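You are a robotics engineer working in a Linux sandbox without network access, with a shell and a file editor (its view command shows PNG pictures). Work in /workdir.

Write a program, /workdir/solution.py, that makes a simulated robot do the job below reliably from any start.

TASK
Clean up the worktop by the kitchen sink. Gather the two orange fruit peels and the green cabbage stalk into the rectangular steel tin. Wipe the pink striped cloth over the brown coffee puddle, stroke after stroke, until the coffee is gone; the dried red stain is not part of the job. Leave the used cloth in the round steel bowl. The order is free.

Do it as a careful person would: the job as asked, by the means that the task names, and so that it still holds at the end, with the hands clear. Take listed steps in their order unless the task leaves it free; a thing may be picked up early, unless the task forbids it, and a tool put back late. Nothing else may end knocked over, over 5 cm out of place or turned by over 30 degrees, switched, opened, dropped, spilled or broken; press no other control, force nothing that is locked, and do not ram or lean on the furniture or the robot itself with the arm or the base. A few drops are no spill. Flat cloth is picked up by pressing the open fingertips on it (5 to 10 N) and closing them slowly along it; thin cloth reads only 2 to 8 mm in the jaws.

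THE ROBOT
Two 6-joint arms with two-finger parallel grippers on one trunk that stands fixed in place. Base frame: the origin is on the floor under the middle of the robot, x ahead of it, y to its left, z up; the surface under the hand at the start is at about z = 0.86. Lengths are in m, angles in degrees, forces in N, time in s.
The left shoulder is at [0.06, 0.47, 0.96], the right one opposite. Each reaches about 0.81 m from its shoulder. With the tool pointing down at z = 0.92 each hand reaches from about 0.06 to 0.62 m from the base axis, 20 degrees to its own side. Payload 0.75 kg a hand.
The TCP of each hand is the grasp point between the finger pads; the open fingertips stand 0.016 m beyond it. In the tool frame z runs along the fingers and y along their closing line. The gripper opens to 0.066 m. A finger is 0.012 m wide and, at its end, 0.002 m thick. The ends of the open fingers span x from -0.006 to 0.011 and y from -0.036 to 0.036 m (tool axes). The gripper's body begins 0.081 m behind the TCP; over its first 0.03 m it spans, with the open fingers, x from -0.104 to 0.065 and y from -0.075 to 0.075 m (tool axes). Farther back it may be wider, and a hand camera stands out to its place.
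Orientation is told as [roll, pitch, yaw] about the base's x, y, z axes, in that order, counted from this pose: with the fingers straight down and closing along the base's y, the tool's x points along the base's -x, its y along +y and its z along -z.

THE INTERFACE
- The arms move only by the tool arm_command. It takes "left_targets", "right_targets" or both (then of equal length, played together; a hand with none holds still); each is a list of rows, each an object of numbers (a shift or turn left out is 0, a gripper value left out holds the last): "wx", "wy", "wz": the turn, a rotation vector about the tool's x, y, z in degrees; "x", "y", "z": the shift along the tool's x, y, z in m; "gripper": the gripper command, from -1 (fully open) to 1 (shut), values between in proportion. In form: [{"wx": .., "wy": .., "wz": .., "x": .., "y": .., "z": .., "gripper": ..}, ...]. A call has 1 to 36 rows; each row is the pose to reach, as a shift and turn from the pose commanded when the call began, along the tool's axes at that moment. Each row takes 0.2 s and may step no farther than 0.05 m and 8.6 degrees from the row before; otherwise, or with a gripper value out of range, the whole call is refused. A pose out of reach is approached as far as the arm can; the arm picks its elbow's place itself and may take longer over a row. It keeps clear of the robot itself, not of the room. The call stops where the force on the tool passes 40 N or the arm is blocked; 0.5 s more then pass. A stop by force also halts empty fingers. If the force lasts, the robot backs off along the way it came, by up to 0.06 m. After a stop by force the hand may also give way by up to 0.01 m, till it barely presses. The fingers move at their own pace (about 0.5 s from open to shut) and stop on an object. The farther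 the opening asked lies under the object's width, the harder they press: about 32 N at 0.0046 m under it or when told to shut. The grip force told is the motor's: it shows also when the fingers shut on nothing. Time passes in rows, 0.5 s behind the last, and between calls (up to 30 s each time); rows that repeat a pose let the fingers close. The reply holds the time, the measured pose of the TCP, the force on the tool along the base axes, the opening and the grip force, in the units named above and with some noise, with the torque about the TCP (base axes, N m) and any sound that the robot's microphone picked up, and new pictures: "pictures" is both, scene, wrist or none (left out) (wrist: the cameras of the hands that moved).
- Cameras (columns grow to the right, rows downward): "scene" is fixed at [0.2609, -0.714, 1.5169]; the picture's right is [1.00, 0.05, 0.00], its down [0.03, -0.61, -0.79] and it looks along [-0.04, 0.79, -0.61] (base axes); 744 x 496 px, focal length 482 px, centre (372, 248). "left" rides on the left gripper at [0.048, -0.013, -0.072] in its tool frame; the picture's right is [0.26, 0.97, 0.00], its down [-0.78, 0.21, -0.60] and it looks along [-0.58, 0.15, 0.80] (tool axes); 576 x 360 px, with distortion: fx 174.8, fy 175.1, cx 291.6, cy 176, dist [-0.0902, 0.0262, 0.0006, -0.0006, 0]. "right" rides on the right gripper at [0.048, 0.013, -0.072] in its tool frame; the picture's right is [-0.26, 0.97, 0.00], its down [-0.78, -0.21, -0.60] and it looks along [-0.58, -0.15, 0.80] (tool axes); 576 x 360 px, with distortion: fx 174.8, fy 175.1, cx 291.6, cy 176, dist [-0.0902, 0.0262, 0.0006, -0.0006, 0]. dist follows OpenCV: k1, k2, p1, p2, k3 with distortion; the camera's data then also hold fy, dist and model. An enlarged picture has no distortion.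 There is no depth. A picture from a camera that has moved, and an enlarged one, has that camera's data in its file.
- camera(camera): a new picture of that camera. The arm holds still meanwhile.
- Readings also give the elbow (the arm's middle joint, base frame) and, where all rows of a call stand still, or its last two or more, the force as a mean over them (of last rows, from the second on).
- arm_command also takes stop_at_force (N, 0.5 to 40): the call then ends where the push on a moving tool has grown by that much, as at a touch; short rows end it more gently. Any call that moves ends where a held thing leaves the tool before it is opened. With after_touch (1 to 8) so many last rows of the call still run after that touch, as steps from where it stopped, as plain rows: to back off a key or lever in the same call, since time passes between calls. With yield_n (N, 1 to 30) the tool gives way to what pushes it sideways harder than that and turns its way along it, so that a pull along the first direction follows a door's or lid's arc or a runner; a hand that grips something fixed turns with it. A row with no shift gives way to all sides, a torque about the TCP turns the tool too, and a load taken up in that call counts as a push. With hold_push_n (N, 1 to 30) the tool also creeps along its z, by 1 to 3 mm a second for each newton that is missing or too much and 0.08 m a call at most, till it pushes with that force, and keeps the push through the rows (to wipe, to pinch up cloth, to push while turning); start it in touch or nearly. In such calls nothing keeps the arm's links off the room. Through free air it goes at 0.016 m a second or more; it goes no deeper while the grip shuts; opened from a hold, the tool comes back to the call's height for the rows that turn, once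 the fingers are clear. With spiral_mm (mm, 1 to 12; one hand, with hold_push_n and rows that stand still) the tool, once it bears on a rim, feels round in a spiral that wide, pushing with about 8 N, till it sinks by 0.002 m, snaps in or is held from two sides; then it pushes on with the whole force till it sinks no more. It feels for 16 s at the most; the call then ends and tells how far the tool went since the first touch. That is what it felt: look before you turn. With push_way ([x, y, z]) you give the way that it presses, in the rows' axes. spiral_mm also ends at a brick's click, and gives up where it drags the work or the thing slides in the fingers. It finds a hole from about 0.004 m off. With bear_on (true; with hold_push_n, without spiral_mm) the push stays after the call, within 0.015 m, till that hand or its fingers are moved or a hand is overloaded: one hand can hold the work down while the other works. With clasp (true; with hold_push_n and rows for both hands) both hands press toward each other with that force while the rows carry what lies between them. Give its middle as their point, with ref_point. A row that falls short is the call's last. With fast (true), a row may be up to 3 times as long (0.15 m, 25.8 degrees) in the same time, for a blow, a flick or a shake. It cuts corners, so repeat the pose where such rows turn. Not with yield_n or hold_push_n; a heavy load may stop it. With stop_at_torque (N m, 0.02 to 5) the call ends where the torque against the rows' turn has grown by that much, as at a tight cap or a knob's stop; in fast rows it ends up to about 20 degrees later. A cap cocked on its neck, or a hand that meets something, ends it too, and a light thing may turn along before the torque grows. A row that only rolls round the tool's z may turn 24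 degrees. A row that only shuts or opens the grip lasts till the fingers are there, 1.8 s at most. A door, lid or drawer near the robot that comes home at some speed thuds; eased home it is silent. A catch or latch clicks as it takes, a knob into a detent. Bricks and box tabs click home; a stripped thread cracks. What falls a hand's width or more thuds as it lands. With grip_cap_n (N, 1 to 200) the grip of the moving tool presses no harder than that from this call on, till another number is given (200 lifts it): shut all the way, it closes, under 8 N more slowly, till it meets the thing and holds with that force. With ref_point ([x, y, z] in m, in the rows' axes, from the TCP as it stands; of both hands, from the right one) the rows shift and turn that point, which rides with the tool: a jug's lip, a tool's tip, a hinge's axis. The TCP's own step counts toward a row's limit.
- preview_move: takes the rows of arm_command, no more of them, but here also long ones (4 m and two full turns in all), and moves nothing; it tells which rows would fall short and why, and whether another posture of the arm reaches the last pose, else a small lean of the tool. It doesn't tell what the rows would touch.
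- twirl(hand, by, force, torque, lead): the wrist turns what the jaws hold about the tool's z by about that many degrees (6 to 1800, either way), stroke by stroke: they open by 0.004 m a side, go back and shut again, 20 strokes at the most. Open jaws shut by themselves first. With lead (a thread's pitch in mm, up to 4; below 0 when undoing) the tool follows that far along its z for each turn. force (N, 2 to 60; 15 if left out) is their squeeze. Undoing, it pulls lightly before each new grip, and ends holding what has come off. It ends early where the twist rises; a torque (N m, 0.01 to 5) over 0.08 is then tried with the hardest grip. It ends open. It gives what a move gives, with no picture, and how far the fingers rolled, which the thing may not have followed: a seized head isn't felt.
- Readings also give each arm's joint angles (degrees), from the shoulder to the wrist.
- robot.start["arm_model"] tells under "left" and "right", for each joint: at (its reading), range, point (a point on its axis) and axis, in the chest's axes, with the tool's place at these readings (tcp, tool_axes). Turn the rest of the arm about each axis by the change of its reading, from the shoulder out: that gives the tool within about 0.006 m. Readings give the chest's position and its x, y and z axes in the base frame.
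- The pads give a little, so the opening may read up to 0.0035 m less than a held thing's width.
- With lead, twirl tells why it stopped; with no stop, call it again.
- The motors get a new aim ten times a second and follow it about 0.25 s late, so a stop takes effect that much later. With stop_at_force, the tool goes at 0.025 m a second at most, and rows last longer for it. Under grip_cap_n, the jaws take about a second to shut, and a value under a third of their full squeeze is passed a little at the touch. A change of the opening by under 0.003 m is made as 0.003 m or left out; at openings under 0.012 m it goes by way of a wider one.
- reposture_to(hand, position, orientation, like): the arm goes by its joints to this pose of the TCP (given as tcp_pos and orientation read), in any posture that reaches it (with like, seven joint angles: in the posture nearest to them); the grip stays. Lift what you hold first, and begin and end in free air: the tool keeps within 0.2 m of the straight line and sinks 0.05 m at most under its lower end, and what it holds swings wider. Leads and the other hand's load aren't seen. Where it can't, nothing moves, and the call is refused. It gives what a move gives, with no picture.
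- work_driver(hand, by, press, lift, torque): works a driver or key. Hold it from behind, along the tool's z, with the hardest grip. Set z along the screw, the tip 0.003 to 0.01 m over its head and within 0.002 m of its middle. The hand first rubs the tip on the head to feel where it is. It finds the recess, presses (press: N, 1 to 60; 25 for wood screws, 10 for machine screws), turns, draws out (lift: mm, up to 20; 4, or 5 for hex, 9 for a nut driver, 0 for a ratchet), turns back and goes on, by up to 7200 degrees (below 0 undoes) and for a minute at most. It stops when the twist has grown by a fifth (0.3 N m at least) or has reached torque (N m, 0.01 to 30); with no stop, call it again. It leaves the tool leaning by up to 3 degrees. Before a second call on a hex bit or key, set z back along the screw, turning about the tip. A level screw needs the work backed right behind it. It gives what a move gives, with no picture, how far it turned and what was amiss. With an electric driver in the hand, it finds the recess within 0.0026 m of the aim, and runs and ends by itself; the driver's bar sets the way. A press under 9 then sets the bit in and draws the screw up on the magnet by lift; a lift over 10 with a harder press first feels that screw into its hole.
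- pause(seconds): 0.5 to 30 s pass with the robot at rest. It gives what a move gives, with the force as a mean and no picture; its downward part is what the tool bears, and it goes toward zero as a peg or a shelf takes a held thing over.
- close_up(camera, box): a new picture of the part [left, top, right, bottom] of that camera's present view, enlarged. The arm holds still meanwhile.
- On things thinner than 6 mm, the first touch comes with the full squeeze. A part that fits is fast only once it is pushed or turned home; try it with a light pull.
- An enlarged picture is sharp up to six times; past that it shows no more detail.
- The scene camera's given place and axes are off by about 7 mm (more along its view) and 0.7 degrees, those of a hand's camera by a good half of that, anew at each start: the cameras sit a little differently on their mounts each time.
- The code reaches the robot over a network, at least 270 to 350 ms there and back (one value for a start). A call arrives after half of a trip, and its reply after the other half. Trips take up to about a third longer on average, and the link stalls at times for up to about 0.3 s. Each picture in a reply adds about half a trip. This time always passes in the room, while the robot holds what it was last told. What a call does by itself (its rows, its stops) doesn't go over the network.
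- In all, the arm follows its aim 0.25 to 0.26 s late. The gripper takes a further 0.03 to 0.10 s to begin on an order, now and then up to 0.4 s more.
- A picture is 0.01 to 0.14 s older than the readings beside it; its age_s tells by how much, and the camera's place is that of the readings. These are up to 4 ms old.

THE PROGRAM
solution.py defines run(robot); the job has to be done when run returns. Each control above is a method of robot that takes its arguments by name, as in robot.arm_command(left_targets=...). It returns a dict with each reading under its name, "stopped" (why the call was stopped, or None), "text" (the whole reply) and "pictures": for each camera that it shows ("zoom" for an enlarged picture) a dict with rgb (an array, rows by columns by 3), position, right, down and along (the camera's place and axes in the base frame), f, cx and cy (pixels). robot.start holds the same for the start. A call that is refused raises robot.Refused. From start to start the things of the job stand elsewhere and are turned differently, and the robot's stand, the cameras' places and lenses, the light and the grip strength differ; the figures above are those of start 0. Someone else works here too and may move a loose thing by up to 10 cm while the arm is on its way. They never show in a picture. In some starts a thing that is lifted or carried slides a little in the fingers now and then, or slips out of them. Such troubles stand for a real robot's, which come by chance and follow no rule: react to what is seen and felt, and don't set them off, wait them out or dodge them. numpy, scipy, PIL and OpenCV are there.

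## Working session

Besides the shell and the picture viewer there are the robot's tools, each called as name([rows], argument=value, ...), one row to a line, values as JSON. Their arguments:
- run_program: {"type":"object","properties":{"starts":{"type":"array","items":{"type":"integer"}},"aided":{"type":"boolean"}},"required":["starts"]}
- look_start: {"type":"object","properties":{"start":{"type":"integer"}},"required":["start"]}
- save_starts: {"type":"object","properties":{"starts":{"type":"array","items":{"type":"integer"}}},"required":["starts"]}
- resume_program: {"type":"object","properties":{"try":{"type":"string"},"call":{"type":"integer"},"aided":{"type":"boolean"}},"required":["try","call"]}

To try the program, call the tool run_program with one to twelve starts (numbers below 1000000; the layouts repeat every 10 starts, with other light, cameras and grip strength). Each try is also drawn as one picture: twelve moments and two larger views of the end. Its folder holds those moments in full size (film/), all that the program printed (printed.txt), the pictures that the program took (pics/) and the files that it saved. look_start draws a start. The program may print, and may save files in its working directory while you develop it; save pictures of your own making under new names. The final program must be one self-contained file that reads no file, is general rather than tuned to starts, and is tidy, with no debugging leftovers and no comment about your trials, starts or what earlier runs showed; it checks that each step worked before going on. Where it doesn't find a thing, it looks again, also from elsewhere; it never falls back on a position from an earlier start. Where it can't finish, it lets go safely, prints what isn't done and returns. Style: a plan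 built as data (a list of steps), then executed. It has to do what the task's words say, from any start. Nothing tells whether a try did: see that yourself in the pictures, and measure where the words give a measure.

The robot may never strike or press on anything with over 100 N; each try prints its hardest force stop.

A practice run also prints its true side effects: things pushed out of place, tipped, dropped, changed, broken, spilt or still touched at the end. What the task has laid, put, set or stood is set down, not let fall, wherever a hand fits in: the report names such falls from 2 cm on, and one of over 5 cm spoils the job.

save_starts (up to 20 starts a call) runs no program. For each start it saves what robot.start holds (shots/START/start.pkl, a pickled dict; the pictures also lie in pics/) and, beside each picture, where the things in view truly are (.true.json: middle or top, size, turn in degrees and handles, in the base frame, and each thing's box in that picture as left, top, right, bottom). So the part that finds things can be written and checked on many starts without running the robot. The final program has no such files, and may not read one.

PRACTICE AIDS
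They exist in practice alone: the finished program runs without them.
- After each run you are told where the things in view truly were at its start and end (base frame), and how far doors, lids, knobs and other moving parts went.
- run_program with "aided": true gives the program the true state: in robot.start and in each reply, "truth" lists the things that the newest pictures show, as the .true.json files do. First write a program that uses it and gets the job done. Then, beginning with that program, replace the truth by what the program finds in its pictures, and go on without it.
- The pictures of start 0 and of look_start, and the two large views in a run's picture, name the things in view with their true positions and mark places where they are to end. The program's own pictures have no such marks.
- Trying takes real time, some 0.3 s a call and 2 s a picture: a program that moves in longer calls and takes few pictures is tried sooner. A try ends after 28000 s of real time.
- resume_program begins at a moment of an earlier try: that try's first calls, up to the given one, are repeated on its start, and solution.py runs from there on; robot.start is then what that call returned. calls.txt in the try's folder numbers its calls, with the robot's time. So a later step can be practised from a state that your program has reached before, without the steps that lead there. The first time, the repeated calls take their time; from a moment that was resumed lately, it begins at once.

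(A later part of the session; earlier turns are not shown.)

```bash
cd /workdir && cat src/30_find.py src/40_room.py
```

```text
# ---------------------------------------------------------------- finding things
# Colours are told relative to the bare worktop, which counts as (1, 1, 1).

def is_pink(rgb):
    r, g, b = np.moveaxis(rgb, -1, 0)
    return (r > 1.2 * g) & (b > 0.93 * g) & (b > 0.42 * r) & (r > 0.3)


def is_mint(rgb):
    r, g, b = np.moveaxis(rgb, -1, 0)
    return (g > 1.1 * r) & (b > 0.86 * g) & (b < 1.01 * g) & (g > 0.4)


def is_peel(rgb):
    r, g, b = np.moveaxis(rgb, -1, 0)
    return (b < 0.86 * g) & (b < 0.78 * r) & (g < 0.96 * r) & (g > 0.5 * r) & (r > 0.5)


def is_stalk(rgb):
    r, g, b = np.moveaxis(rgb, -1, 0)
    return (b < 0.85 * g) & (g > 0.96 * r) & (g > 0.35)


def is_coffee(rgb):
    r, g, b = np.moveaxis(rgb, -1, 0)
    return (b < 0.8 * g) & (g < 0.84 * r) & (r > 0.25) & (r < 0.85)


def is_worktop(rgb):
    return (rgb.min(-1) > 0.8 * rgb.max(-1)) & (rgb.min(-1) > 0.4)


SCRAP_COLOURS = {'peel': is_peel, 'stalk': is_stalk}


@dataclass
class Thing:
    xy: np.ndarray
    yaw: float = 0.0        # of its long axis
    score: float = 1.0
    kind: str = ''

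    def local(self, xy):
        return (np.asarray(xy)[..., :2] - self.xy) @ np.array([heading(self.yaw), heading(self.yaw + 90)]).T

    def place(self, uv):
        return self.xy + np.asarray(uv) @ np.array([heading(self.yaw), heading(self.yaw + 90)])


def patches(mask, step, least, bridge=0.0):
    """The connected parts of a mask that cover at least so many square metres, largest first."""
    mask = cv2.morphologyEx(mask.astype(np.uint8), cv2.MORPH_OPEN, np.ones((3, 3)))
    if bridge:
        size = int(bridge / step) | 1
        mask = cv2.morphologyEx(mask, cv2.MORPH_CLOSE, cv2.getStructuringElement(cv2.MORPH_ELLIPSE, (size, size)))
    count, labels, stats, _ = cv2.connectedComponentsWithStats(mask)
    areas = stats[:, cv2.CC_STAT_AREA] * step ** 2
    return [labels == k for k in sorted(range(1, count), key=lambda k: -areas[k]) if areas[k] >= least]


def unshaded(plane):
    """A map's colours relative to the worktop close by, which evens out light and shade."""
    bare = (is_worktop(plane.rgb * 2) & plane.seen).astype(np.float32) + 1e-3
    level = np.clip(plane.rgb.mean(2), 0.3, 1.3).astype(np.float32)
    spread = 0.015 / plane.step
    return plane.rgb * (cv2.GaussianBlur(bare, (0, 0), spread) / cv2.GaussianBlur(level * bare, (0, 0), spread))[..., None]


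def silhouette(view, plane, z, footprint, height):
    """What an upright body on the worktop covers on a map at height z, from 0 to 1."""
    points = np.vstack([np.c_[footprint, np.full(len(footprint), h)] for h in (TOP, TOP + height)])
    reach = (view.eye[2] - z) / np.maximum(view.eye[2] - points[:, 2:], 0.01)
    cells = plane.to_cells(view.eye[:2] + (points[:, :2] - view.eye[:2]) * reach)
    cover = np.zeros(plane.seen.shape, np.uint8)
    cv2.fillConvexPoly(cover, cv2.convexHull((cells[:, ::-1] * 16).astype(np.int32)), 255, cv2.LINE_AA, 4)
    return cover / 255.0


def find_door(view):
    """The near right corner of the mint door, which stands out farthest of the appliances."""
    plane = view.map(TOP + 0.008, (0.25, -0.2), (0.7, 0.7), 0.002)
    mint = (is_mint(cv2.blur(plane.rgb, (3, 3))) & plane.seen).astype(np.float32)
    foot = (np.minimum(mint[3:-4], mint[7:]) * (1 - mint[:-7]) * plane.seen[:-7]).sum(1) * plane.step
    if foot.max() < 0.1:
        return None
    row = int(np.argmax(foot))
    x = plane.to_xy([row, 0])[0]
    y, z = np.meshgrid(plane.grid()[0, :, 1], TOP + np.arange(0.02, 0.26, 0.004))
    rgb, seen = view.sample(np.dstack([np.full_like(y, x), y, z]))
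    share = (is_mint(rgb) & seen).sum(0) / np.maximum(seen.sum(0), 12)
    edge = int(np.argmax(share > 0.4))
    if edge < 10 or seen[:, edge - 5].sum() < 12 or share[edge:edge + 15].mean() < 0.5:
        return None
    return np.array([x, y[0, edge]]) if mint[row + 6, :edge - 10].sum() < 10 else None


SCRAP_OUTLINE = np.array([(1, 0.15), (0.35, 1), (-0.35, 1), (-1, 0.15), (-1, -0.15), (-0.35, -1), (0.35, -1),
                          (1, -0.15)]) * SCRAP[:2] / 2 * 0.95


def fit_scrap(view, guess):
    """Fits a scrap's outline to the picture; what is neither scrap nor worktop may be hiding it."""
    z = TOP + SCRAP[2] / 2
    plane = view.map(z, guess.xy - 0.05, guess.xy + 0.05)
    rgb = unshaded(plane)
    own = SCRAP_COLOURS[guess.kind](rgb) & plane.seen
    other = is_worktop(rgb) & (rgb[..., 2] > 0.9 * rgb.max(2)) & plane.seen & ~own
    evidence = cv2.GaussianBlur(own - 1.0 * other, (0, 0), 1.0)

    def cover(x):
        outline = Thing(guess.xy + x[:2] * 0.001, guess.yaw + 2 * x[2]).place(SCRAP_OUTLINE)
        return silhouette(view, plane, z, outline, SCRAP[2])

    fits = [minimize(lambda x: 0.1 * x[:2] @ x[:2] - np.sum(cover(x) * evidence), np.zeros(3), method='Nelder-Mead',
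                     options={'initial_simplex': np.vstack([np.zeros(3), 4 * np.eye(3)]) + [0, 0, swing],
                              'xatol': 0.2, 'fatol': 1.0}) for swing in (-15, 0, 15)]
    x = min(fits, key=lambda fit: fit.fun).x
    body = cover(x)
    return Thing(guess.xy + x[:2] * 0.001, wrap(guess.yaw + 2 * x[2], 180), np.sum(body * evidence) / body.sum(), guess.kind)


def find_scraps(view, low, high, mirrors=()):
    """The scraps within these bounds. mirrors: footprints and heights of steel things to look past."""
    z = TOP + SCRAP[2] / 2
    plane = view.map(z, low, high)
    free = plane.seen.copy()
    for footprint, height in mirrors:
        free &= silhouette(view, plane, z, footprint, height) < 0.5
    rgb, found = cv2.blur(unshaded(plane), (3, 3)), []
    for kind, colour in SCRAP_COLOURS.items():
        for part in patches(colour(rgb) & free, plane.step, 3e-4):
            points = plane.to_xy(np.argwhere(part))
            if len(points) * plane.step ** 2 > 4.5e-3 or (kind == 'peel' and np.median(rgb[part][:, 0]) < 0.75):
                continue
            for _ in range(2):
                long_axis = np.linalg.eigh(np.cov(points.T))[1][:, 1]
                guess = Thing(points.mean(0), np.degrees(np.arctan2(long_axis[1], long_axis[0])), 0, kind)
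                scrap = fit_scrap(view, guess)
                if scrap.score > 0.3:
                    found.append(scrap)
                points = points[np.any(np.abs(scrap.local(points)) > SCRAP[:2] / 2 + 0.006, 1)]
                if len(points) * plane.step ** 2 < 6e-4:
                    break
    return found


def tin_outline():
    """Points on the tin's rim, their normals and the side that each belongs to."""
    long, short = TIN[0] / 2 - 0.0015, TIN[1] / 2 - 0.0015
    rows = [(u, s * short, 0, 1, s > 0) for s in (-1, 1) for u in np.linspace(-1, 1, 24) * (long - 0.012)]
    rows += [(s * long, v, 1, 0, 2 + (s > 0)) for s in (-1, 1) for v in np.linspace(-1, 1, 10) * (short - 0.012)]
    return np.array(rows)


def bowl_outline():
    angles = np.arange(0, 360, 6)
    return np.c_[heading(angles).T * (BOWL_RADIUS - 0.002), heading(angles).T, angles // 90]


def edge_field(view, z, low, high, step, blur):
    """A map and, for each of its cells, how strongly an edge runs there and which way."""
    plane = view.map(z, low, high, step)
    grey = cv2.GaussianBlur(np.sqrt(plane.rgb.mean(2)), (0, 0), 0.8)
    gx, gy = np.gradient(grey, step)
    tensor = np.dstack([gx * gx, gx * gy, gy * gy]) / (gx * gx + gy * gy + (0.03 / step) ** 2)[..., None]
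    soft = is_pink(plane.rgb) | is_peel(plane.rgb) | is_stalk(plane.rgb)
    blind = cv2.dilate((soft | ~plane.seen).astype(np.uint8), np.ones((5, 5))) > 0
    tensor[blind] = (0.3, 0, 0.3)
    return plane, cv2.GaussianBlur(tensor, (0, 0), blur / step)


def edge_weights(normals):
    """Weights on an edge field that reward edges across these normals and fine those along them."""
    x, y = normals.T
    return np.stack([x * x - 0.5 * y * y, 3 * x * y, y * y - 0.5 * x * x], -1)


def search_rim(view, outline, z, low, high, yaws):
    """The best place for a rim with its middle within these bounds."""
    step, pad = 0.002, 46
    plane, edges = edge_field(view, z, np.asarray(low) - pad * step, np.asarray(high) + pad * step, step, 0.002)
    rows, columns = np.array(plane.seen.shape) - 2 * pad
    best = Thing(np.asarray(low), score=-1)
    for yaw in yaws:
        frame, sides = Thing(np.zeros(2), yaw), np.zeros((4, rows, columns))
        offsets = np.round(frame.place(outline[::2, :2]) / step).astype(int) + pad
        weights = edge_weights(frame.place(outline[::2, 2:4]))
        for (i, j), weight, side in zip(offsets, weights, outline[::2, 4].astype(int)):
            sides[side] += edges[i:i + rows, j:j + columns] @ weight / np.sum(outline[::2, 4] == side)
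        score = np.sqrt(sides.clip(0)).mean(0) ** 2
        if score.max() > best.score:
            best = Thing(plane.to_xy(np.add(np.unravel_index(score.argmax(), score.shape), pad)), yaw, score.max())
    return best


def fit_rim(view, outline, z, guess, trust=0.0):
    """Refines a rim's place, allowing for its height being some millimetres off. trust: how much it keeps to the guess."""
    plane, edges = edge_field(view, z, guess.xy - 0.11, guess.xy + 0.11, 0.001, 0.0012)

    def thing(x):
        return Thing(guess.xy + x[:2] * 0.001, guess.yaw + x[2])

    def score(x):
        rim, scale = thing(x), 1 + x[3] * 0.002 / (view.eye[2] - z)
        cells = plane.to_cells(view.eye[:2] + (rim.place(outline[:, :2]) - view.eye[:2]) * scale).T
        sampled = np.stack([map_coordinates(edges[..., k], cells, order=1) for k in range(3)], -1)
        along = np.sum(sampled * edge_weights(rim.place(outline[:, 2:4]) - rim.xy), 1)
        return np.mean([np.sqrt(max(along[outline[:, 4] == side].mean(), 0)) for side in range(4)]) ** 2

    starts = [np.array([i, j, 0.0, 0.0]) for i, j in product((-6, 0, 6), repeat=2)]
    springs = np.array([trust, trust, 6 * trust, 0.002])
    fits = [minimize(lambda x: springs @ x ** 2 - score(x), start, method='Nelder-Mead',
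                     options={'initial_simplex': start + np.vstack([np.zeros(4), 2 * np.eye(4)]),
                              'xatol': 0.1, 'fatol': 1e-3}) for start in starts]
    x = min(fits, key=lambda fit: fit.fun).x
    rim = thing(x)
    rim.score = score(x)
    return rim


def find_tin(view, low, high):
    z = TOP + TIN[2]
    return fit_rim(view, tin_outline(), z, search_rim(view, tin_outline(), z, low, high, range(0, 180, 3)))


def find_bowl(view, low, high):
    z = TOP + BOWL_HEIGHT
    return fit_rim(view, bowl_outline(), z, search_rim(view, bowl_outline(), z, low, high, [0]))


def find_patch(view, colour, low, high, least, bridge=0.0):
    """The points of the largest patch of a colour on the worktop, and how much of its border is out of sight."""
    plane = view.map(TOP, low, high, 0.002)
    parts = patches(colour(plane.rgb) & plane.seen, plane.step, least, bridge)
    if not parts:
        return None, 1.0
    part = np.pad(parts[0], 2)
    border = cv2.dilate(part.astype(np.uint8), np.ones((5, 5))).astype(bool) & ~part
    return plane.to_xy(np.argwhere(parts[0])), 1 - np.pad(plane.seen, 2)[border].mean()


def find_cloth(view, low, high):
    return find_patch(view, is_pink, low, high, 0.002, bridge=0.024)


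def find_coffee(view, low, high):
    return find_patch(view, is_coffee, low, high, 0.0008)


def lies_in_bowl(view, bowl):
    """Whether the cloth is seen within the bowl's rim, and next to none of it outside."""
    plane = view.map(TOP + BOWL_HEIGHT, bowl.xy - 0.15, bowl.xy + 0.15, 0.002)
    pink = is_pink(cv2.blur(plane.rgb, (3, 3))) & plane.seen
    within = np.linalg.norm(plane.grid() - bowl.xy, axis=-1) < BOWL_RADIUS + 0.005
    inside, outside = np.sum(pink & within) * plane.step ** 2, np.sum(pink & ~within) * plane.step ** 2
    return inside > 0.0015 and outside < 0.15 * inside


def coffee_film(view, low, high):
    """The points within these bounds that are still tinted brown; None if too little is in sight."""
    plane = view.map(TOP, low - 0.04, high + 0.04, 0.002)
    r, g, b = np.moveaxis(np.log(plane.rgb), -1, 0)
    bare = plane.seen & (is_worktop(plane.rgb) | (b < g)) & (r > -1.4)
    bare &= cv2.dilate(is_pink(cv2.blur(plane.rgb, (3, 3))).astype(np.uint8), np.ones((7, 7))) == 0
    inside = np.all((plane.grid() > low) & (plane.grid() < high), -1)
    if bare[inside].mean() < 0.9:
        return None
    weight = cv2.GaussianBlur(bare.astype(np.float32), (0, 0), 3) + 1e-6
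    tint = cv2.GaussianBlur((((r + g) / 2 - b) * bare).astype(np.float32), (0, 0), 3) / weight
    tinted = inside & bare & (tint > np.median(tint[bare & ~inside]) + 0.022)
    return plane.to_xy(np.argwhere(sum(patches(tinted, plane.step, 1.5e-4), np.zeros(tinted.shape))))
# ---------------------------------------------------------------- keeping clear

@dataclass
class Pose:
    position: np.ndarray
    yaw: float = 0.0
    lean: float = 0.0
    roll: float = 0.0

    @property
    def tool(self):
        return hand_turn(self.yaw, self.lean, self.roll)

    @property
    def angles(self):
        return np.array([self.yaw, self.lean, self.roll])

    def moved(self, shift):
        return Pose(self.position + shift, self.yaw, self.lean, self.roll)

    def at_height(self, z):
        return Pose(at(self.position, z), self.yaw, self.lean, self.roll)

    def backed(self, distance):
        return self.moved(-distance * self.tool[:, 2])

    def raised_to(self, z):
        """Drawn back along the fingers up to this height."""
        return self.backed((self.position[2] - z) / self.tool[2, 2])

    def way_to(self, other, step, swing):
        """Evenly spaced poses from here to the other, no farther apart than step and swing."""
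        shift, turns = other.position - self.position, other.angles - self.angles
        count = int(np.ceil(max(norm(shift) / step, norm(turns) / swing, 1)))
        return [Pose(self.position + shift * part, *(self.angles + turns * part))
                for part in np.arange(1, count + 1) / count]


def shell(low, high, spacing):
    """Points on the faces of a box."""
    ticks = [np.linspace(a, b, int(np.ceil((b - a) / spacing)) + 1) for a, b in zip(low, high)]
    points = np.array(list(product(*ticks)))
    return points[np.any(np.isclose(points, low) | np.isclose(points, high), 1)]


GRIPPER_BODY = np.vstack([
    shell((-0.018, -0.075, -0.098), (0.018, 0.075, -0.070), 0.014),      # the fingers' rail
    shell((-0.033, -0.045, -0.125), (0.033, 0.045, -0.070), 0.018),      # motor
    shell((-0.104, -0.021, -0.128), (-0.033, 0.021, -0.081), 0.016),     # bracket
    shell((0.040, -0.027, -0.110), (0.068, 0.027, -0.068), 0.016),       # camera
    shell((-0.035, -0.035, -0.230), (0.035, 0.035, -0.125), 0.020)])     # wrist


@lru_cache(maxsize=64)
def hand_points(gap):
    return np.vstack([finger_points(gap, -1), finger_points(gap, 1), GRIPPER_BODY])


@dataclass
class Block:
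    """An upright box with rounded corners, and the room that the hand should leave it."""
    frame: Thing
    half: tuple
    heights: tuple
    margin: float
    radius: float = 0.0

    def distance(self, points):
        flat = np.abs(self.frame.local(points)) - self.half
        beside = np.linalg.norm(flat.clip(0), axis=-1) + flat.max(-1).clip(None, 0) - self.radius
        above = np.maximum(self.heights[0] - points[..., 2], points[..., 2] - self.heights[1])
        return np.hypot(beside.clip(0), above.clip(0)) + np.maximum(beside, above).clip(None, 0)


def appliances(corner):
    """The fixed things behind the work strip, placed from the corner of the steriliser's door."""
    def block(x, y, z):
        return Block(Thing(corner + [np.mean(x), np.mean(y)]), (np.ptp(x) / 2, np.ptp(y) / 2), TOP + np.array(z), 0.022)

    return [block((0.0, 0.4), (0.0, 0.335), (0.0, 0.36)),                # steriliser
            block((-0.038, 0.01), (0.022, 0.038), (0.085, 0.22)),        # its handle
            block((0.006, 0.4), (-0.41, -0.16), (0.0, 0.22)),            # dryer
            block((-0.006, 0.4), (-0.41, -0.16), (0.22, 0.36)),          # its lid
            block((0.03, 0.4), (-0.16, 0.0), (0.2, 0.36))]               # the gap between: too narrow for the arm


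def tin_block(tin):
    return Block(tin, TIN[:2] / 2, (TOP - 0.1, TOP + TIN[2]), 0.014)


def bowl_block(bowl):
    return Block(bowl, (0, 0), (TOP - 0.1, TOP + BOWL_HEIGHT), 0.014, BOWL_RADIUS)


def scrap_block(scrap):
    return Block(scrap, SCRAP[:2] / 2 - 0.014, (TOP - 0.1, TOP + SCRAP[2]), 0.006, 0.012)


def tin_walls(tin):
    """The tin's four walls as a hand inside meets them."""
    sides = [((way * (TIN[0] / 2 + 0.047), 0), (0.05, 0.1)) for way in (-1, 1)]
    sides += [((0, way * (TIN[1] / 2 + 0.047)), (0.1, 0.05)) for way in (-1, 1)]
    return [Block(Thing(tin.place(middle), tin.yaw), half, (TOP - 0.1, TOP + TIN[2]), 0.006) for middle, half in sides]


def crowding(poses, gap, blocks):
    """For each pose, how hard the hand is pressed for room: 0 with all margins kept, 1 or more in touch."""
    points = hand_points(gap) @ np.array([pose.tool.T for pose in poses])
    points += np.array([pose.position for pose in poses])[:, None]
    cuts = [1 - block.distance(points).min(1) / block.margin for block in blocks]
    cuts.append(1 - (points[:, -len(GRIPPER_BODY):, 2].min(1) - TOP) / 0.018)
    return np.sum(np.clip(cuts, 0, None) ** 2, 0)


HOPELESS = 3.0      # an aim with so much against it is not worth trying


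@dataclass
class Aim:
    """A pose to come down to, with the opening to come with and how much speaks against it."""
    pose: Pose
    gap: float
    cost: float
    tight: float = 0.0
    width: float = 0.0      # of what is to be gripped there

    @property
    def badness(self):
        return self.cost + self.tight

    def approach(self):
        """The poses on the way down, the last of them the aim itself."""
        return [self.pose.raised_to(self.pose.position[2] + rise) for rise in (0.075, 0.05, 0.024, 0.0)]


def plumb_line(aim):
    return [aim.pose.moved(rise * UP) for rise in (0.1, 0.06, 0.03, 0.0)]


def best_aim(aims, blocks, arm):
    """The best of the aims that the arm can come straight down to; None if all are too tight."""
    best, bound = None, HOPELESS
    for aim in sorted(aims, key=lambda aim: aim.cost):
        if aim.cost >= bound:
            break
        if aim.cost + crowding([aim.pose], aim.gap, blocks)[0] < bound:
            poses = plumb_line(aim)
            aim.tight = crowding(poses, aim.gap, blocks).max()
            if aim.badness < bound:
                aim.cost += arm.strain(poses[0]) + arm.strain(poses[-1])
            if aim.badness < bound:
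                best, bound = aim, aim.badness
    return best


def yaws_along(yaw, yaw_range):
    return [turned for turned in wrap(yaw) + np.arange(-360, 361, 180) if yaw_range[0] <= turned <= yaw_range[1]]


def resting_pose(point, yaw, lean, roll, gap):
    """The pose with the lower fingertip level with a point, and a scrap lying there between the pads."""
    tool = hand_turn(yaw, lean, roll)
    height = -min(tool[2] @ (x, y, TIP) for x in (-0.006, 0.010) for y in (-gap / 2, gap / 2))
    pad = tool @ [0.002 - 0.004 * np.sign(lean) * (lean / 40) ** 2, 0, 0]
    pad = pad + tool[:, 2] * (SCRAP[2] / 2 - height - pad[2]) / tool[2, 2]
    return Pose(point + at(-pad[:2], height), yaw, lean, roll)


def grasp(scrap, skew, lean, roll, aside, along):
    """A way to take a scrap. Best is upright, squarely across it and by its middle. In a tight place the hand
    may lean and roll, take it askew (degrees), stand aside so that one finger draws it to the other,
    or take it somewhat along its length (millimetres)."""
    askew, skews = abs(wrap(skew, 180)), (0, 15, 30, 45, 60, 90)
    width = np.interp(askew, skews, (0.031, 0.033, 0.039, 0.047, 0.053, 0.058))
    most_aside, most_along = max((OPEN - width) / 2 - 0.007, 0), 0.012 * max(1 - askew / 45, 0)
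    aside, along = np.clip(aside / 1000, -most_aside, most_aside), np.clip(along / 1000, -most_along, most_along)
    yaw, lean = scrap.yaw + skew, np.clip(lean, -46, 37)
    gap = round(min(width + 0.018 + 2 * abs(aside), OPEN), 3)
    point = at(scrap.xy + aside * heading(yaw + 90) + along * heading(yaw), TOP)
    upper_tip = ((gap + width) / 2 + abs(aside)) * np.sin(np.radians(abs(roll)))
    cost = (np.interp(askew, skews, (0.0, 0.03, 0.12, 0.3, 0.65, 0.9)) + 0.06 * (lean / 40) ** 2
            + 0.25 * (upper_tip / 0.01) ** 3 + 0.001 * abs(roll) + 3 * abs(aside) + 6 * abs(along)
            + 0.01 * abs(yaw + 20) / 180)
    return Aim(resting_pose(point, yaw, lean, roll, gap), gap, cost, width=width)


def best_grasp(scrap, blocks, arm):
    """The best way to take a scrap: sought roughly at each yaw of the hand, then finely from the best of these."""
    def weighed(knobs):
        aim = grasp(scrap, *knobs)
        poses = aim.approach()
        aim.tight = crowding(poses, aim.gap, blocks).max()
        aim.cost += arm.strain(poses[0]) + arm.strain(poses[-1]) if aim.badness < HOPELESS else 2 * HOPELESS
        return aim

    def badness(knobs):
        return weighed(knobs).badness

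    leans = list(product((0, -15, 15, -28, 26, -44, 35), (0, -8, 8)))
    rough = [min((np.array([skew, lean, roll, 0.0, 0.0]) for lean, roll in leans), key=badness)
             for skew in range(-360, 361, 15) if arm.yaw_range[0] <= scrap.yaw + skew <= arm.yaw_range[1]]
    rough.sort(key=badness)
    if badness(rough[0]) < 0.02:
        return weighed(rough[0])
    steps = np.vstack([np.zeros(5), np.diag([6, 5, 4, 4, 6])])
    fine = [minimize(badness, knobs, method='Nelder-Mead',
                     options={'initial_simplex': knobs + steps, 'xatol': 0.5, 'fatol': 0.005}) for knobs in rough[:8]]
    return weighed(min(fine, key=lambda fit: fit.fun).x)


def open_spot(scrap, pose, corner, loose):
    """The shift by which to draw a scrap, held in this pose, to a spot with room all round."""
    def cost(spot):
        path = pose.way_to(pose.moved(spot - at(scrap.xy, TOP)), 0.015, 6.0)
        hemmed = sum(max(1 - block.distance(spot) / 0.06, 0) ** 2 for block in loose)
        tight = crowding(path, OPEN, appliances(corner) + loose)
        return tight.mean() + 3 * tight[-1] + hemmed + abs(spot[0] - corner[0] + 0.135) + abs(spot[1] - scrap.xy[1])

    spots = [np.array([corner[0] - back, scrap.xy[1] + side, TOP])
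             for back, side in product((0.11, 0.135, 0.16), np.linspace(-0.06, 0.06, 9))]
    return min(spots, key=cost) - at(scrap.xy, TOP)


def deposits(tin, filled, held, gap, yaw_range):
    """Ways to set a scrap down in the tin, with the jaws closing along it.
    filled: the two ends along the tin and the top of each scrap in it. held: the scrap's middle in the tool frame."""
    for slot, drop in product(np.linspace(-0.04, 0.04, 17), (0.002, 0.012)):
        below = [top for near, far, top in filled if near < slot + gap / 2 and far > slot - gap / 2]
        ground = max(below + [TOP + 0.004])
        place = 0.1 + 2 * abs(slot) if below else 4 * (0.04 - abs(slot))      # fill the ends, heap up the middle
        for yaw, lean, roll in product(yaws_along(tin.yaw + 90, yaw_range), range(-20, 21, 10), range(-10, 11, 5)):
            cost = (16 * drop + 8 * (ground - TOP) + place + 0.15 * abs(lean) / 20
                    + 0.04 * (roll / 10) ** 2 + 0.01 * abs(yaw + 20) / 180)
            pose = resting_pose(at(tin.place((slot, 0)), ground + drop), yaw, lean, roll, gap)
            aside = tin.local(pose.position + pose.tool @ held)[1]
            yield Aim(pose.moved(at(-aside * heading(tin.yaw + 90), 0)), gap, cost)


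def cloth_poses(xy, gap, reach, leans):
    """Poses with the fingertips down at a spot or within reach of it, and the jaws closing across the strip."""
    for shift, lean in product(product(np.linspace(-reach, reach, 9), repeat=2), leans):
        pose = Pose(at(xy + np.array(shift), TOP + 0.002), -90.0, lean).backed(TIP)
        yield Aim(pose, gap, 8 * norm(shift) + 0.001 * abs(lean))
```

```bash
cd /workdir && cat src/50_arm.py src/90_run.py
```

```text
# ---------------------------------------------------------------- the arms

class Setback(Exception):
    """A step did not work out; it may be tried again."""


class Arm:
    """One arm. Each joint reads a little off, which puts the hand some degrees and millimetres out.
    The offsets are worked out from the kitchen's straight edges in pictures and from touching the worktop,
    and the camera's true place from the fingertips that it sees."""

    def __init__(self, robot, side):
        self.robot, self.side = robot, side
        self.sign = 1 if side == 'left' else -1
        self.yaw_range = sorted((-215 * self.sign, 105 * self.sign))
        self.reply = start = robot.start
        self.chain = Chain(start['arm_model'][side], np.array(start['chest position']), start['chest axes'])
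        self.offsets = np.zeros(7)      # of the six joints, and of all heights
        self.clues = [(slope, 0.0, 0.006, False) for slope in self.slopes()[:3]]
        self.has_touched = False
        self.backdrop = 0.0             # the brightest of the fingertip maps, in which only the fingers stay dark
        self.shifts = []                # findings of how far the camera sits off its given place
        self._take_in(start['pictures'][side], square=True)

    def reading(self, name):
        return self.reply[f'{self.side}_{name}']

    @property
    def gap(self):
        return self.reading('finger_gap')

    @property
    def read_tool(self):
        return turn('xyz', self.reading('orientation')) @ FINGERS_DOWN

    def slopes(self):
        """How the offsets shift (three rows) and turn (three rows) the hand in this posture."""
        jacobian = self.chain.forward(np.radians(self.reading('joint angles'))[self.chain.used])[2]
        return np.c_[jacobian, [0, 0, 1, 0, 0, 0]]

    @property
    def pose(self):
        error = self.slopes() @ self.offsets
        tool = Rotation.from_rotvec(error[3:]).as_matrix() @ self.read_tool
        yaw, lean, roll = Rotation.from_matrix(tool @ FINGERS_DOWN).as_euler('ZYX', degrees=True)
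        middle = np.mean(self.yaw_range)
        return Pose(self.reading('tcp_pos') + error[:3], middle + wrap(yaw - middle), lean, roll)

    @property
    def tcp(self):
        return self.pose.position

    def _learn(self, clues):
        """Fits the offsets to all clues: slope, error, its spread, and whether it may be plain wrong."""
        self.clues += clues
        slope, error, spread, doubtful = map(np.array, zip(*self.clues))
        prior, weight = np.diag(1 / np.array([0.06, 0.025, 0.025, 0.06, 0.06, 0.06, 0.004]) ** 2), 1 / spread ** 2
        for _ in range(10):
            self.offsets = np.linalg.solve((slope.T * weight) @ slope + prior, slope.T @ (weight * error))
            weight = 1 / (spread ** 2 + doubtful * (slope @ self.offsets - error) ** 2)

    def note_touch(self, miss):
        """The hand bears on the worktop, yet seems so much higher than that."""
        slope = self.slopes()[2]
        self._learn([(slope, slope @ self.offsets - miss, 0.002, self.has_touched)])
        self.has_touched = True

    def strain(self, pose):
        """How much speaks against a pose: all if it is out of reach, and some if it stretches the elbow,
        for a stretched arm follows its command badly."""
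        guess = self.chain.rest + np.radians([0, 0, 0, 0, 0, self.sign * pose.yaw])
        joints, (low, high) = self.chain.solve(pose.position, pose.tool, guess), self.chain.range.T
        if joints is None or min(*(joints - low), *(high - joints)) < np.radians(6):
            return HOPELESS
        return 0.4 * max((48 - np.degrees(joints[2])) / 33, 0) ** 2

    def _take_in(self, picture, square):
        view = View(picture, np.array(self.reading('tcp_pos')), self.read_tool, self.gap)
        view.balance(TOP, (0.25, -0.55), (0.42, 0.5))
        if square:
            self._learn([(slope, error, 0.01, True) for slope, error in zip(self.slopes()[3:], squaring_turn(view))])
        if square and self.gap > OPEN - 0.001 and len(self.shifts) < 5:
            self.backdrop = np.maximum(self.backdrop, fingertip_map(view))
            shift = camera_shift(view, self.backdrop)
            self.shifts += [] if shift is None else [shift]
        if self.shifts:
            view.eye = view.eye + view.tool @ np.median(self.shifts, 0)
            view.clear = view.past_fingers(self.gap, margin=0.001)
        return view.as_from(self.tcp, self.pose.tool)

    def look(self, square=False):
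        """A new view. square: it shows enough of the kitchen to learn the hand's turn from."""
        self.reply = {**self.reply, **self.robot.camera(camera=self.side)}
        return self._take_in(self.reply['pictures'][self.side], square)

    def play(self, rows, **options):
        self.reply = self.robot.arm_command(**{f'{self.side}_targets': rows}, **options)
        return self.reply['stopped']

    def rows(self, poses, gap=None):
        now, rows = self.pose, []
        for pose in poses:
            shift = self.read_tool.T @ (pose.position - now.position)
            swing = Rotation.from_matrix(now.tool.T @ pose.tool).as_rotvec(degrees=True)
            rows.append(dict(zip(('x', 'y', 'z', 'wx', 'wy', 'wz'), map(float, np.r_[shift, swing]))))
            if gap is not None:
                rows[-1]['gripper'] = grip_value(gap)
        return rows

    def glide(self, pose, step, gap=None, **options):
        """Goes straight to a pose, step by step; tells why it was stopped, if it was."""
        while True:
            way = self.pose.way_to(pose, step, 6.0)
            stopped = self.play(self.rows(way[:24], gap), **options)
            if stopped or len(way) <= 24:
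                return stopped

    def _unhindered(self, stopped):
        if stopped:
            raise Setback(f'the {self.side} hand was stopped: {stopped}')

    def move(self, pose, step=0.022, gap=None):
        self._unhindered(self.glide(pose, step, gap))

    def follow(self, poses, step, **options):
        """Goes through several poses without a halt."""
        way = [pose for a, b in zip([self.pose] + poses, poses) for pose in a.way_to(b, step, 6.0)]
        for first in range(0, len(way), 36):
            self._unhindered(self.play(self.rows(way[first:first + 36]), **options))

    def settle(self, pose, slack=0.002):
        """Makes up for a sideways miss. The joints lag the way they last moved, so each
        correction is a small hop, which ends going down like the move that is to follow."""
        for _ in range(3):
            if norm(np.cross(pose.position - self.tcp, pose.tool[:, 2])) < slack and norm(pose.angles - self.pose.angles) < 2.5:
                return
            top = pose.backed(0.022)
            self.follow([top, top, pose], 0.009)

    def travel(self, goal, blocks, retreat, gap=None):
        """Goes to a pose by the shortest of a few ways that keeps clear of the blocks.
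        retreat: an x up to which the hand can turn freely."""
        def above(pose, z):
            return pose.raised_to(z) if pose.position[2] < z else pose

        def drawn_in(pose):
            return pose.moved(np.array([min(retreat - pose.position[0], 0), 0, 0]))

        def worst(way):
            poses = [p for a, b in zip([here] + way, way) for p in a.way_to(b, 0.012, 6.0)]
            return crowding(poses, max(self.gap, gap or 0), blocks).max()

        here = self.pose
        out, back = above(here, CARRY), above(goal, CARRY)
        ways = [[goal], [out, back, goal], [out, drawn_in(out), back, goal], [out, drawn_in(back), back, goal],
                [out, drawn_in(out), drawn_in(back), back, goal]]
        if min(here.position[2], goal.position[2]) < CARRY - 0.02:
            del ways[0]
        for pose in min(ways, key=lambda way: worst(way) + 0.01 * len(way)):
            if norm(pose.position - self.tcp) > 0.004 or norm(pose.angles - self.pose.angles) > 3:
                self.move(pose, gap=gap)

    def set_gap(self, gap, **options):
        self.play([{'gripper': grip_value(gap)}] * 2, **options)

    def sink(self, pose, force):
        """Sinks toward a pose until it is there or bears on something; tells whether it bears on something.
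        Friction can feel like a touch, so it goes on until a further try gets no deeper."""
        for _ in range(4):
            level = self.tcp[2]
            stopped = self.glide(pose, 0.004, stop_at_force=force)
            if 'left the tool' in (stopped or '') or self.tcp[2] < pose.position[2] + 0.004:
                return False
            if level - self.tcp[2] < 0.002:
                break
        return True

    def press_on(self, force):
        """Creeps on along the fingers until they bear on something. The joints' friction does not stop this."""
        for _ in range(5):
            level = self.tcp[2]
            self.play([{}] * 12, hold_push_n=force)
            if level - self.tcp[2] < 0.0015:
                return

    def close_on(self, width):
        """Shuts the jaws gently on a thing that lies on the worktop; tells whether they hold something.
        Fingertips that bear on the worktop would stick, so the hand first takes its push back."""
        push = self.reading('contact_force')[2]
        for ease in (np.clip((push + 4) / 1300, 0.002, 0.012), 0.003, 0.003):
            self.play([{'z': -float(ease)}, {'z': -float(ease), 'gripper': 1.0}, {'z': -float(ease)}], grip_cap_n=5.0)
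            if self.gap < width and self.reading('grasp_force') > 2:
                break
        return self.gap > 0.008


def grip_value(gap):
    return float(np.clip(1 - 2 * gap / OPEN, -1, 1))


# ---------------------------------------------------------------- the plan

@dataclass
class Step:
    name: str
    action: Callable
    tries: int = 3
    needs: str = 'find the appliances'      # the earlier step without which it can't be done


PLAN = [
    Step('find the appliances', Job.find_appliances, tries=2),
    Step('find the tin', Job.find_vessels, tries=2),
    Step('gather the first scrap', Job.gather_scrap, tries=5, needs='find the tin'),
    Step('gather the second scrap', Job.gather_scrap, tries=5, needs='gather the first scrap'),
    Step('gather the third scrap', Job.gather_scrap, tries=5, needs='gather the second scrap'),
    Step('make sure that no scrap is left', Job.gather_the_rest, needs='gather the third scrap'),
    Step('take the left hand away', Job.park_left),
    Step('find the coffee', Job.find_puddle, tries=2),
    Step('wipe the coffee up', Job.wipe, tries=4, needs='find the coffee'),
    Step('leave the cloth in the bowl', Job.lay_cloth, tries=5, needs='find the coffee'),
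    Step('take the right hand away', Job.park_right),
]


def attempt(robot, job, step):
    """Tries a step until it has worked or its tries are used up; tells whether it has worked."""
    for _ in range(step.tries):
        try:
            step.action(job)
            return True
        except (Setback, robot.Refused) as setback:
            print(f'{step.name}: {setback}')
            job.withdraw()
    return False


def run(robot):
    job, undone = Job(robot), []
    for step in PLAN:
        if step.needs in undone or not attempt(robot, job, step):
            undone.append(step.name)
    print('Not done: ' + '; '.join(undone) if undone else 'All done.')
```

```bash
cd /workdir && cat src/60_job.py
```

```text
# ---------------------------------------------------------------- the job

class Job:
    """What is known of the worktop, and the steps that work on it."""

    def __init__(self, robot):
        self.left, self.right = Arm(robot, 'left'), Arm(robot, 'right')
        self.corner = None          # of the steriliser's door
        self.tin = self.bowl = None
        self.scraps = []            # those last seen outside the tin
        self.filled = []            # the ends along the tin and the top of those in it
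        self.gathered = 0           # how many have gone into it
        self.taken = None           # the scrap in the left hand as it lay, and the hand's pose then
        self.doubted = None         # where a scrap was seen from afar but not from close by
        self.puddle = None          # the bounds of the coffee
        self.missed = None          # where the cloth lay when a pinch failed
        self.pinch_roll = 0.0       # the roll with which both fingertips bear on the cloth

    # ---- getting about

    def rims(self):
        return [block(thing) for block, thing in ((tin_block, self.tin), (bowl_block, self.bowl)) if thing]

    def travel(self, arm, pose, gap=None):
        arm.travel(pose, appliances(self.corner) + self.rims(), self.corner[0] - 0.16, gap)

    def lookout(self, arm, y):
        """A pose high over the front of the worktop, from which the hand sees the whole strip."""
        return Pose(np.array([self.corner[0] - 0.19, y, TOP + 0.25]), -15.0 * arm.sign, -12.0)

    def look_from(self, arm, offset, gap=OPEN):
        """A view from the lookout that lies so far left of the door's corner."""
        self.travel(arm, self.lookout(arm, self.corner[1] + offset), gap)
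        return arm.look(square=True)

    def strip(self, y, reach, inset=0.0):
        """Bounds of the free strip of worktop around y. On the left it ends at the hob."""
        return (np.array([self.corner[0] - 0.22 + inset, y - reach]),
                np.array([self.corner[0] + 0.01 - inset, min(y + reach, self.corner[1] + 0.42)]))

    def whereabouts(self, thing, y, inset):
        """Bounds in which to look for a thing: near where it was last seen, else around y."""
        return self.strip(thing.xy[1], 0.125, inset) if thing else self.strip(y, 0.22, inset)

    def over_tin(self, arm):
        return self.tin is not None and np.all(np.abs(self.tin.local(arm.tcp)) < TIN[:2] / 2)

    def withdraw(self):
        """Lifts both hands out of what they were doing, the way they came."""
        for arm in (self.left, self.right):
            here = arm.pose
            if here.position[2] < CARRY - 0.02:
                arm.glide(here.at_height(CARRY) if self.over_tin(arm) else here.raised_to(CARRY), 0.01)

    def find_appliances(self):
        self.right.move(Pose(np.array([0.24, -0.35, TOP + 0.26]), 15.0, -15.0))
        for y, lean in ((0.1, -15), (0.02, -15), (0.18, -15), (0.1, -28)):
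            self.left.move(Pose(np.array([0.24, y, TOP + 0.26]), -15.0, lean))
            self.corner = find_door(self.left.look(square=True))
            if self.corner is not None:
                return
        raise Setback('the appliances were not seen')

    # ---- the scraps

    def note_things(self, view):
        """Notes the door, the tin, the bowl and the scraps that a view from a lookout shows.
        Tells whether the tin was among them."""
        y, corner = view.eye[1], find_door(view)
        if corner is not None and norm(corner - self.corner) < 0.02:
            self.corner = corner
        tin = find_tin(view, *self.whereabouts(self.tin, y + 0.05, 0.03))
        has_tin = tin.score > 0.35
        if has_tin:
            front = (self.tin or tin).yaw
            self.tin = replace(tin, yaw=front + wrap(tin.yaw - front, 180))
        bowl = find_bowl(view, *self.whereabouts(self.bowl, self.corner[1] - 0.2, 0.05))
        if bowl.score > 0.3:
            self.bowl = bowl
        mirrors = [(self.tin.place(tin_outline()[:, :2] * 1.08), TIN[2])] if self.tin else []
        mirrors += [(self.bowl.place(bowl_outline()[:, :2] * 1.04), BOWL_HEIGHT)] if self.bowl else []
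        self.scraps = find_scraps(view, *self.strip(y, 0.25), mirrors)
        if self.tin and not has_tin:        # it may have been moved, along with the scraps in it
            self.scraps = [scrap for scrap in self.scraps if norm(scrap.xy - self.tin.xy) > 0.2]
        return has_tin

    def find_vessels(self):
        for offset in (-0.12, 0.1, 0.22, -0.2, 0.0):
            self.note_things(self.look_from(self.left, offset))
            if self.tin and self.bowl and offset > 0:
                return
        if not self.tin:
            raise Setback('the tin was not seen')

    def scraps_in_sight(self):
        """Looks along the strip until it sees scraps outside the tin."""
        for offset in (0.02, 0.15, -0.12, 0.28):
            self.note_things(self.look_from(self.left, offset))
            if self.scraps:
                break
        return self.scraps

    def loose_things(self, but):
        return self.rims() + [scrap_block(scrap) for scrap in self.scraps if scrap is not but]

    def choose_grasp(self):
        """A scrap that the hand has room for, and how to take it. Those in front go first, which makes room."""
        choices, fixed = [], appliances(self.corner)
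        for scrap in sorted(self.scraps, key=lambda scrap: scrap.xy[0]):
            aim = best_grasp(scrap, fixed + self.loose_things(scrap), self.left)
            if aim.badness < HOPELESS and crowding(aim.approach(), aim.gap, fixed).max() < 1:
                choices.append((scrap, aim))
                if aim.badness < 0.2:
                    break
        if not choices:
            raise Setback('the hand has no room at any scrap')
        return min(choices, key=lambda choice: choice[1].badness)

    def come_down_on(self, scrap, aim):
        """Brings the fingers close above the aim, following the scrap by eye. Tells where the scrap lies."""
        arm = self.left
        confirmed = self.doubted is not None and norm(scrap.xy - self.doubted) < 0.008

        def sight(known, slack):
            found = [seen for seen in find_scraps(arm.look(), known.xy - 0.05, known.xy + 0.05)
                     if seen.kind == known.kind and norm(seen.xy - known.xy) < (0.025 if confirmed else slack)
                     and abs(wrap(seen.yaw - known.yaw, 180)) < 25]
            if not found and not confirmed:
                self.doubted = scrap.xy
                raise Setback('the scrap is no longer where it was')
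            seen = max(found, key=lambda seen: seen.score, default=known)
            aim.pose = aim.pose.moved(at(seen.xy - known.xy, 0))
            return seen

        self.travel(arm, aim.approach()[0], aim.gap)
        nearer = sight(scrap, 0.013 if aim.tight > 0.1 else 0.025)
        for pose in aim.approach()[1:3]:
            arm.move(pose, 0.01)
        nearest = sight(nearer, 0.012)
        arm.settle(aim.approach()[2])
        return nearest

    def grip(self, scrap, aim):
        arm = self.left
        scrap = self.come_down_on(scrap, aim)
        touched = arm.sink(aim.pose.backed(-0.02), 5.0)
        if arm.tcp[2] - aim.pose.position[2] > 0.003:
            arm.press_on(3.0)
        miss = arm.tcp[2] - aim.pose.position[2]
        if miss > (0.007 if arm.has_touched else 0.016):
            raise Setback('the fingers did not come down as far as they should')
        if not arm.close_on(aim.width + 0.002) or arm.gap > aim.gap - 0.002:
            arm.set_gap(aim.gap)
            raise Setback('the fingers did not close on the scrap')
        if touched:
            arm.note_touch(miss)
        self.taken = replace(scrap, yaw=arm.pose.yaw if arm.gap < SCRAP[1] + 0.004 else scrap.yaw), arm.pose

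    def draw_out(self, scrap):
        """Draws the gripped scrap along the worktop into the open, and lets it go there."""
        arm, self.taken = self.left, None
        shift = open_spot(scrap, arm.pose, self.corner, self.loose_things(scrap))
        arm.glide(arm.pose.moved(shift + 0.008 * UP), 0.008)
        arm.set_gap(min(arm.gap + 0.02, OPEN) if arm.gap > 0.008 else OPEN)

    def pick(self):
        """Takes a scrap up; tells whether there was one. One that can only be had aslant is drawn out first."""
        arm = self.left
        for may_draw in (True, False):
            if not self.scraps_in_sight():
                return False
            scrap, aim = self.choose_grasp()
            self.grip(scrap, aim)
            if not may_draw or (abs(aim.pose.lean) < 19 and abs(aim.pose.roll) < 9 and arm.gap < SCRAP[1] + 0.002):
                break
            self.draw_out(scrap)
        arm.move(arm.pose.backed(0.025), 0.01)
        arm.move(arm.pose.raised_to(CARRY), 0.015)
        return True

    def holds_scrap(self):
        if self.taken and self.left.gap < 0.008:
            self.taken = None
            self.gathered += self.over_tin(self.left)
        return self.taken is not None

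    def scrap_in_hand(self, view):
        """The middle of the held scrap in the tool frame."""
        scrap, pose = self.taken
        seen = fit_scrap(view.as_from(pose.position, pose.tool), scrap)
        if not self.holds_scrap():
            raise Setback('the scrap is no longer in the hand')
        return pose.tool.T @ (at((seen if seen.score > 0.3 else scrap).xy, TOP + SCRAP[2] / 2) - pose.position)

    def tin_has_moved(self):
        """Looks for the tin anew, past the scrap in the hand; tells whether it is somewhere else now."""
        known = self.tin
        for aside in (-0.12, 0.12, -0.2, 0.2):
            if self.note_things(self.look_from(self.left, known.xy[1] - self.corner[1] + aside, None)):
                return norm(self.tin.xy - known.xy) > 0.012
        raise Setback('the tin was not seen')

    def follow_tin(self, pose, least, doubt):
        """Fits the tin's rim from close above, and tells where that puts a pose over the tin.
        doubt: a fit that scores less than least means that the tin was moved."""
        known = self.tin
        tin = fit_rim(self.left.look(), tin_outline(), TOP + TIN[2], known, trust=0.0005)
        if tin.score >= least:
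            self.tin = tin
        elif doubt:
            raise Setback('the tin does not seem to be where it was')
        xy = self.tin.place(known.local(pose.position))
        return replace(pose, position=at(xy, pose.position[2]), yaw=pose.yaw + self.tin.yaw - known.yaw)

    def deposit(self, doubt):
        """Sets the held scrap down in the tin."""
        arm = self.left
        width, held = arm.gap, self.scrap_in_hand(arm.look())
        gap = min(width + 0.009, OPEN)
        aim = best_aim(deposits(self.tin, self.filled, held, gap, arm.yaw_range),
                       appliances(self.corner) + tin_walls(self.tin), arm)
        if not aim or crowding(plumb_line(aim), gap, appliances(self.corner)).max() > 0.7:
            raise Setback('the hand has no room over the tin')
        low = max(TOP + TIN[2] + TIP + 0.024, aim.pose.position[2] + 0.02)
        self.travel(arm, aim.pose.at_height(TOP + 0.17))
        aim.pose = self.follow_tin(aim.pose, 0.35, doubt)
        arm.move(aim.pose.at_height(low), 0.012)
        aim.pose = self.follow_tin(aim.pose, 0.26, doubt)
        arm.settle(aim.pose.at_height(low))
        arm.sink(aim.pose, 8.0)
        if arm.tcp[2] - aim.pose.position[2] > 0.016:
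            raise Setback('the scrap did not go down into the tin')
        middle = arm.tcp + arm.pose.tool @ held
        arm.set_gap(gap)
        self.taken, self.gathered = None, self.gathered + 1
        place = self.tin.local(middle)[0]
        self.filled.append((place - width / 2, place + width / 2, middle[2] + SCRAP[2] / 2 - 0.003))
        arm.move(arm.pose.at_height(CARRY + 0.01), 0.01)

    def gather_scrap(self):
        """Takes one scrap to the tin; tells whether there was one."""
        if self.holds_scrap():
            self.deposit(doubt=self.tin_has_moved())
        elif self.pick():
            self.deposit(doubt=True)
        else:
            return False
        return True

    def gather_the_rest(self):
        """Makes sure that no scrap is left outside the tin, and that none is missing."""
        if all(self.gather_scrap() for _ in range(3)):
            raise Setback('there are still scraps outside the tin')
        if self.gathered < 3:
            raise Setback(f'only {self.gathered} of the scraps went into the tin, and no other is in sight')

    def park_left(self):
        """Takes the hand out of the way. A scrap that it could not get rid of is set down where it lay."""
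        arm = self.left
        if self.holds_scrap():
            _, pose = self.taken
            self.travel(arm, pose.raised_to(TOP + 0.09))
            arm.sink(pose, 8.0)
            arm.set_gap(arm.gap + 0.01)
            self.taken = None
        self.travel(arm, self.lookout(arm, self.corner[1] + 0.28))

    # ---- the cloth

    def search(self, find, what, offsets, inset=0.0):
        """The points of a patch on the worktop, from the first lookout that sees it whole, else from the best."""
        sights = []
        for offset in offsets:
            view = self.look_from(self.right, offset)
            sights.append(find(view, *self.strip(view.eye[1], 0.3, inset)))
            if sights[-1][1] < 0.04:
                break
        points, _ = min(sights, key=lambda sight: sight[1])
        if points is None:
            raise Setback(f'{what} was not seen')
        return points

    def find_puddle(self):
        points = self.search(find_coffee, 'the coffee', (-0.47, -0.35, -0.58, -0.25))
        self.puddle = points.min(0), points.max(0)

    def holds_cloth(self):
        return 0.001 < self.right.gap < 0.02 and self.right.reading('grasp_force') > 2

    def roomy_pose(self, aims, rims):
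        aim = best_aim(aims, appliances(self.corner) + rims, self.right)
        if not aim or aim.tight > 0.8:
            raise Setback('the right hand has no room there')
        return aim.pose

    def cloth_pose(self, xy, gap=0.0, reach=0.04):
        """The right hand upright on the worktop at a spot, or as near to it as there is room."""
        return self.roomy_pose(cloth_poses(xy, gap, reach, [0]), self.rims())

    def bowl_pose(self):
        """The right hand down in the bowl, leaning if that eases the reach."""
        return self.roomy_pose(cloth_poses(self.bowl.xy, 0.04, 0.03, [0, -10, 10, -20, 20]), [])

    def pinch_cloth(self):
        """Pinches the cloth up by its middle, unless the hand has it already."""
        arm = self.right
        if self.holds_cloth():
            return
        cloth = self.search(find_cloth, 'the cloth', (-0.32, -0.42, -0.22, -0.55, -0.12), inset=-0.03)
        if self.missed is not None:         # the cloth slides toward a fingertip that does not bear on it
            self.pinch_roll -= 2 * np.clip((cloth.mean(0) - self.missed)[0] / 0.02, -1, 1)
            self.missed = None
        pose = replace(self.cloth_pose(cloth.mean(0), OPEN, 0.06), roll=self.pinch_roll)
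        self.travel(arm, pose.at_height(TOP + 0.15), OPEN)
        arm.move(pose.at_height(TOP + 0.055), 0.015)
        view = arm.look()
        seen, _ = find_cloth(view, cloth.min(0) - 0.05, cloth.max(0) + 0.05)
        expected = cloth[view.sample(np.c_[cloth, np.full(len(cloth), TOP)][None])[1][0]]
        if seen is None or norm(seen.mean(0) - expected.mean(0)) > 0.02:
            raise Setback('the cloth is no longer where it was')
        arm.sink(pose.moved(-0.02 * UP), 8.0)
        closing = [-1.0] * 6 + list(np.linspace(-1, 1, 16)) + [1.0] * 3
        arm.play([{'gripper': float(value)} for value in closing], hold_push_n=7.0)
        if not self.holds_cloth():
            self.missed = cloth.mean(0)
            raise Setback('the fingers did not catch the cloth')

    def lower_cloth(self, pose):
        """Brings the held cloth down on the worktop, trailing it so that it spreads."""
        self.travel(self.right, pose.moved(np.array([0, 0.04, 0.13])))
        self.right.follow([pose.moved(np.array([0, 0.04, 0.08])), pose.moved(0.03 * UP)], 0.012)
        self.right.sink(pose.moved(-0.02 * UP), 8.0)

    def stroke(self, low, high, count):
        """Draws the cloth to and fro along the strip, in three lanes over these bounds."""
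        arm = self.right
        middle, reach = (low + high) / 2, (high - low) / 2
        lanes = [[self.cloth_pose(middle + (lane * max(reach[0] - 0.012, 0.008), end * (reach[1] + 0.065)))
                  for end in (1, -1, 1)] for lane in (0, -1, 1)]
        if arm.tcp[2] > TOP + 0.04 or crowding(arm.pose.way_to(lanes[0][0], 0.02, 6.0), OPEN, self.rims()).max() > 0:
            self.lower_cloth(lanes[0][0])
        for pair in range(count // 2):
            here = arm.pose
            arm.follow([replace(here, position=at(end.position, here.position[2])) for end in lanes[pair % 3]],
                       0.018, hold_push_n=5.0)
            if not self.holds_cloth():
                raise Setback('the cloth slipped out of the fingers')

    def look_aside(self, y):
        """A view for things that lie left or right of y: the hanging cloth hides what is straight ahead."""
        self.travel(self.right, Pose(np.array([self.corner[0] - 0.135, y, TOP + 0.2]), 0.0, -5.0))
        return self.right.look()

    def coffee_left(self):
        """The points of the puddle that still show a film of coffee."""
        low, high = self.puddle
        for aside in (0.17, 0.22, -0.15, 0.12):
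            film = coffee_film(self.look_aside((low[1] + high[1]) / 2 + aside), low - 0.015, high + 0.015)
            if film is not None:
                return film
        raise Setback('the wiped spot could not be seen')

    def wipe(self):
        """Wipes, looks at the spot, and goes on wiping while any coffee shows."""
        (low, high), count = self.puddle, 12
        for _ in range(3):
            self.pinch_cloth()
            self.stroke(low, high, count)
            film = self.coffee_left()
            if not len(film):
                return
            low, high, count = film.min(0), film.max(0), 6
        raise Setback('some coffee is still there')

    def bowl_again(self, view):
        """Finds the bowl anew; tells how far it lies from where it was thought to be."""
        known = self.bowl.xy if self.bowl else self.corner - (0.11, 0.15)
        bowl = find_bowl(view, *self.strip(known[1], 0.13, 0.05))
        if bowl.score > 0.3:
            self.bowl = bowl
        return norm(bowl.xy - known) if self.bowl and bowl.score > 0.15 else np.inf

    def lower_into_bowl(self):
        arm = self.right
        for aside in (-0.16, -0.24, -0.1, 0.14):
            if self.bowl_again(self.look_aside((self.bowl.xy[1] if self.bowl else self.corner[1] - 0.15) + aside)) < 0.02:
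                break
        if not self.bowl:
            raise Setback('the bowl was not seen')
        for height in (0.17, 0.13):
            self.travel(arm, self.bowl_pose().at_height(TOP + height))
            if self.bowl_again(arm.look()) > 0.025:
                raise Setback('the bowl is no longer where it was')
        pose = self.bowl_pose()
        for rise in (0.055, 0.015):
            arm.move(pose.moved(rise * UP), 0.008)
        if arm.tcp[2] > pose.position[2] + 0.04:
            raise Setback('the cloth did not go down into the bowl')
        arm.set_gap(0.04)
        arm.move(arm.pose.at_height(TOP + 0.15), 0.01)

    def cloth_is_in_bowl(self):
        view = self.look_from(self.right, self.bowl.xy[1] - self.corner[1] if self.bowl else -0.15)
        self.bowl_again(view)
        return self.bowl is not None and lies_in_bowl(view, self.bowl)

    def lay_cloth(self):
        if self.holds_cloth() or not self.cloth_is_in_bowl():
            self.pinch_cloth()
            self.lower_into_bowl()
            if not self.cloth_is_in_bowl():
                raise Setback('the cloth does not lie in the bowl')

    def park_right(self):
        """Takes the hand out of the way. If it still has the cloth, that is laid on the worktop."""
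        if self.holds_cloth():
            self.lower_cloth(self.cloth_pose(self.corner - (0.11, 0.4)))
            self.right.set_gap(0.04)
        self.travel(self.right, self.lookout(self.right, self.corner[1] - 0.4))
```

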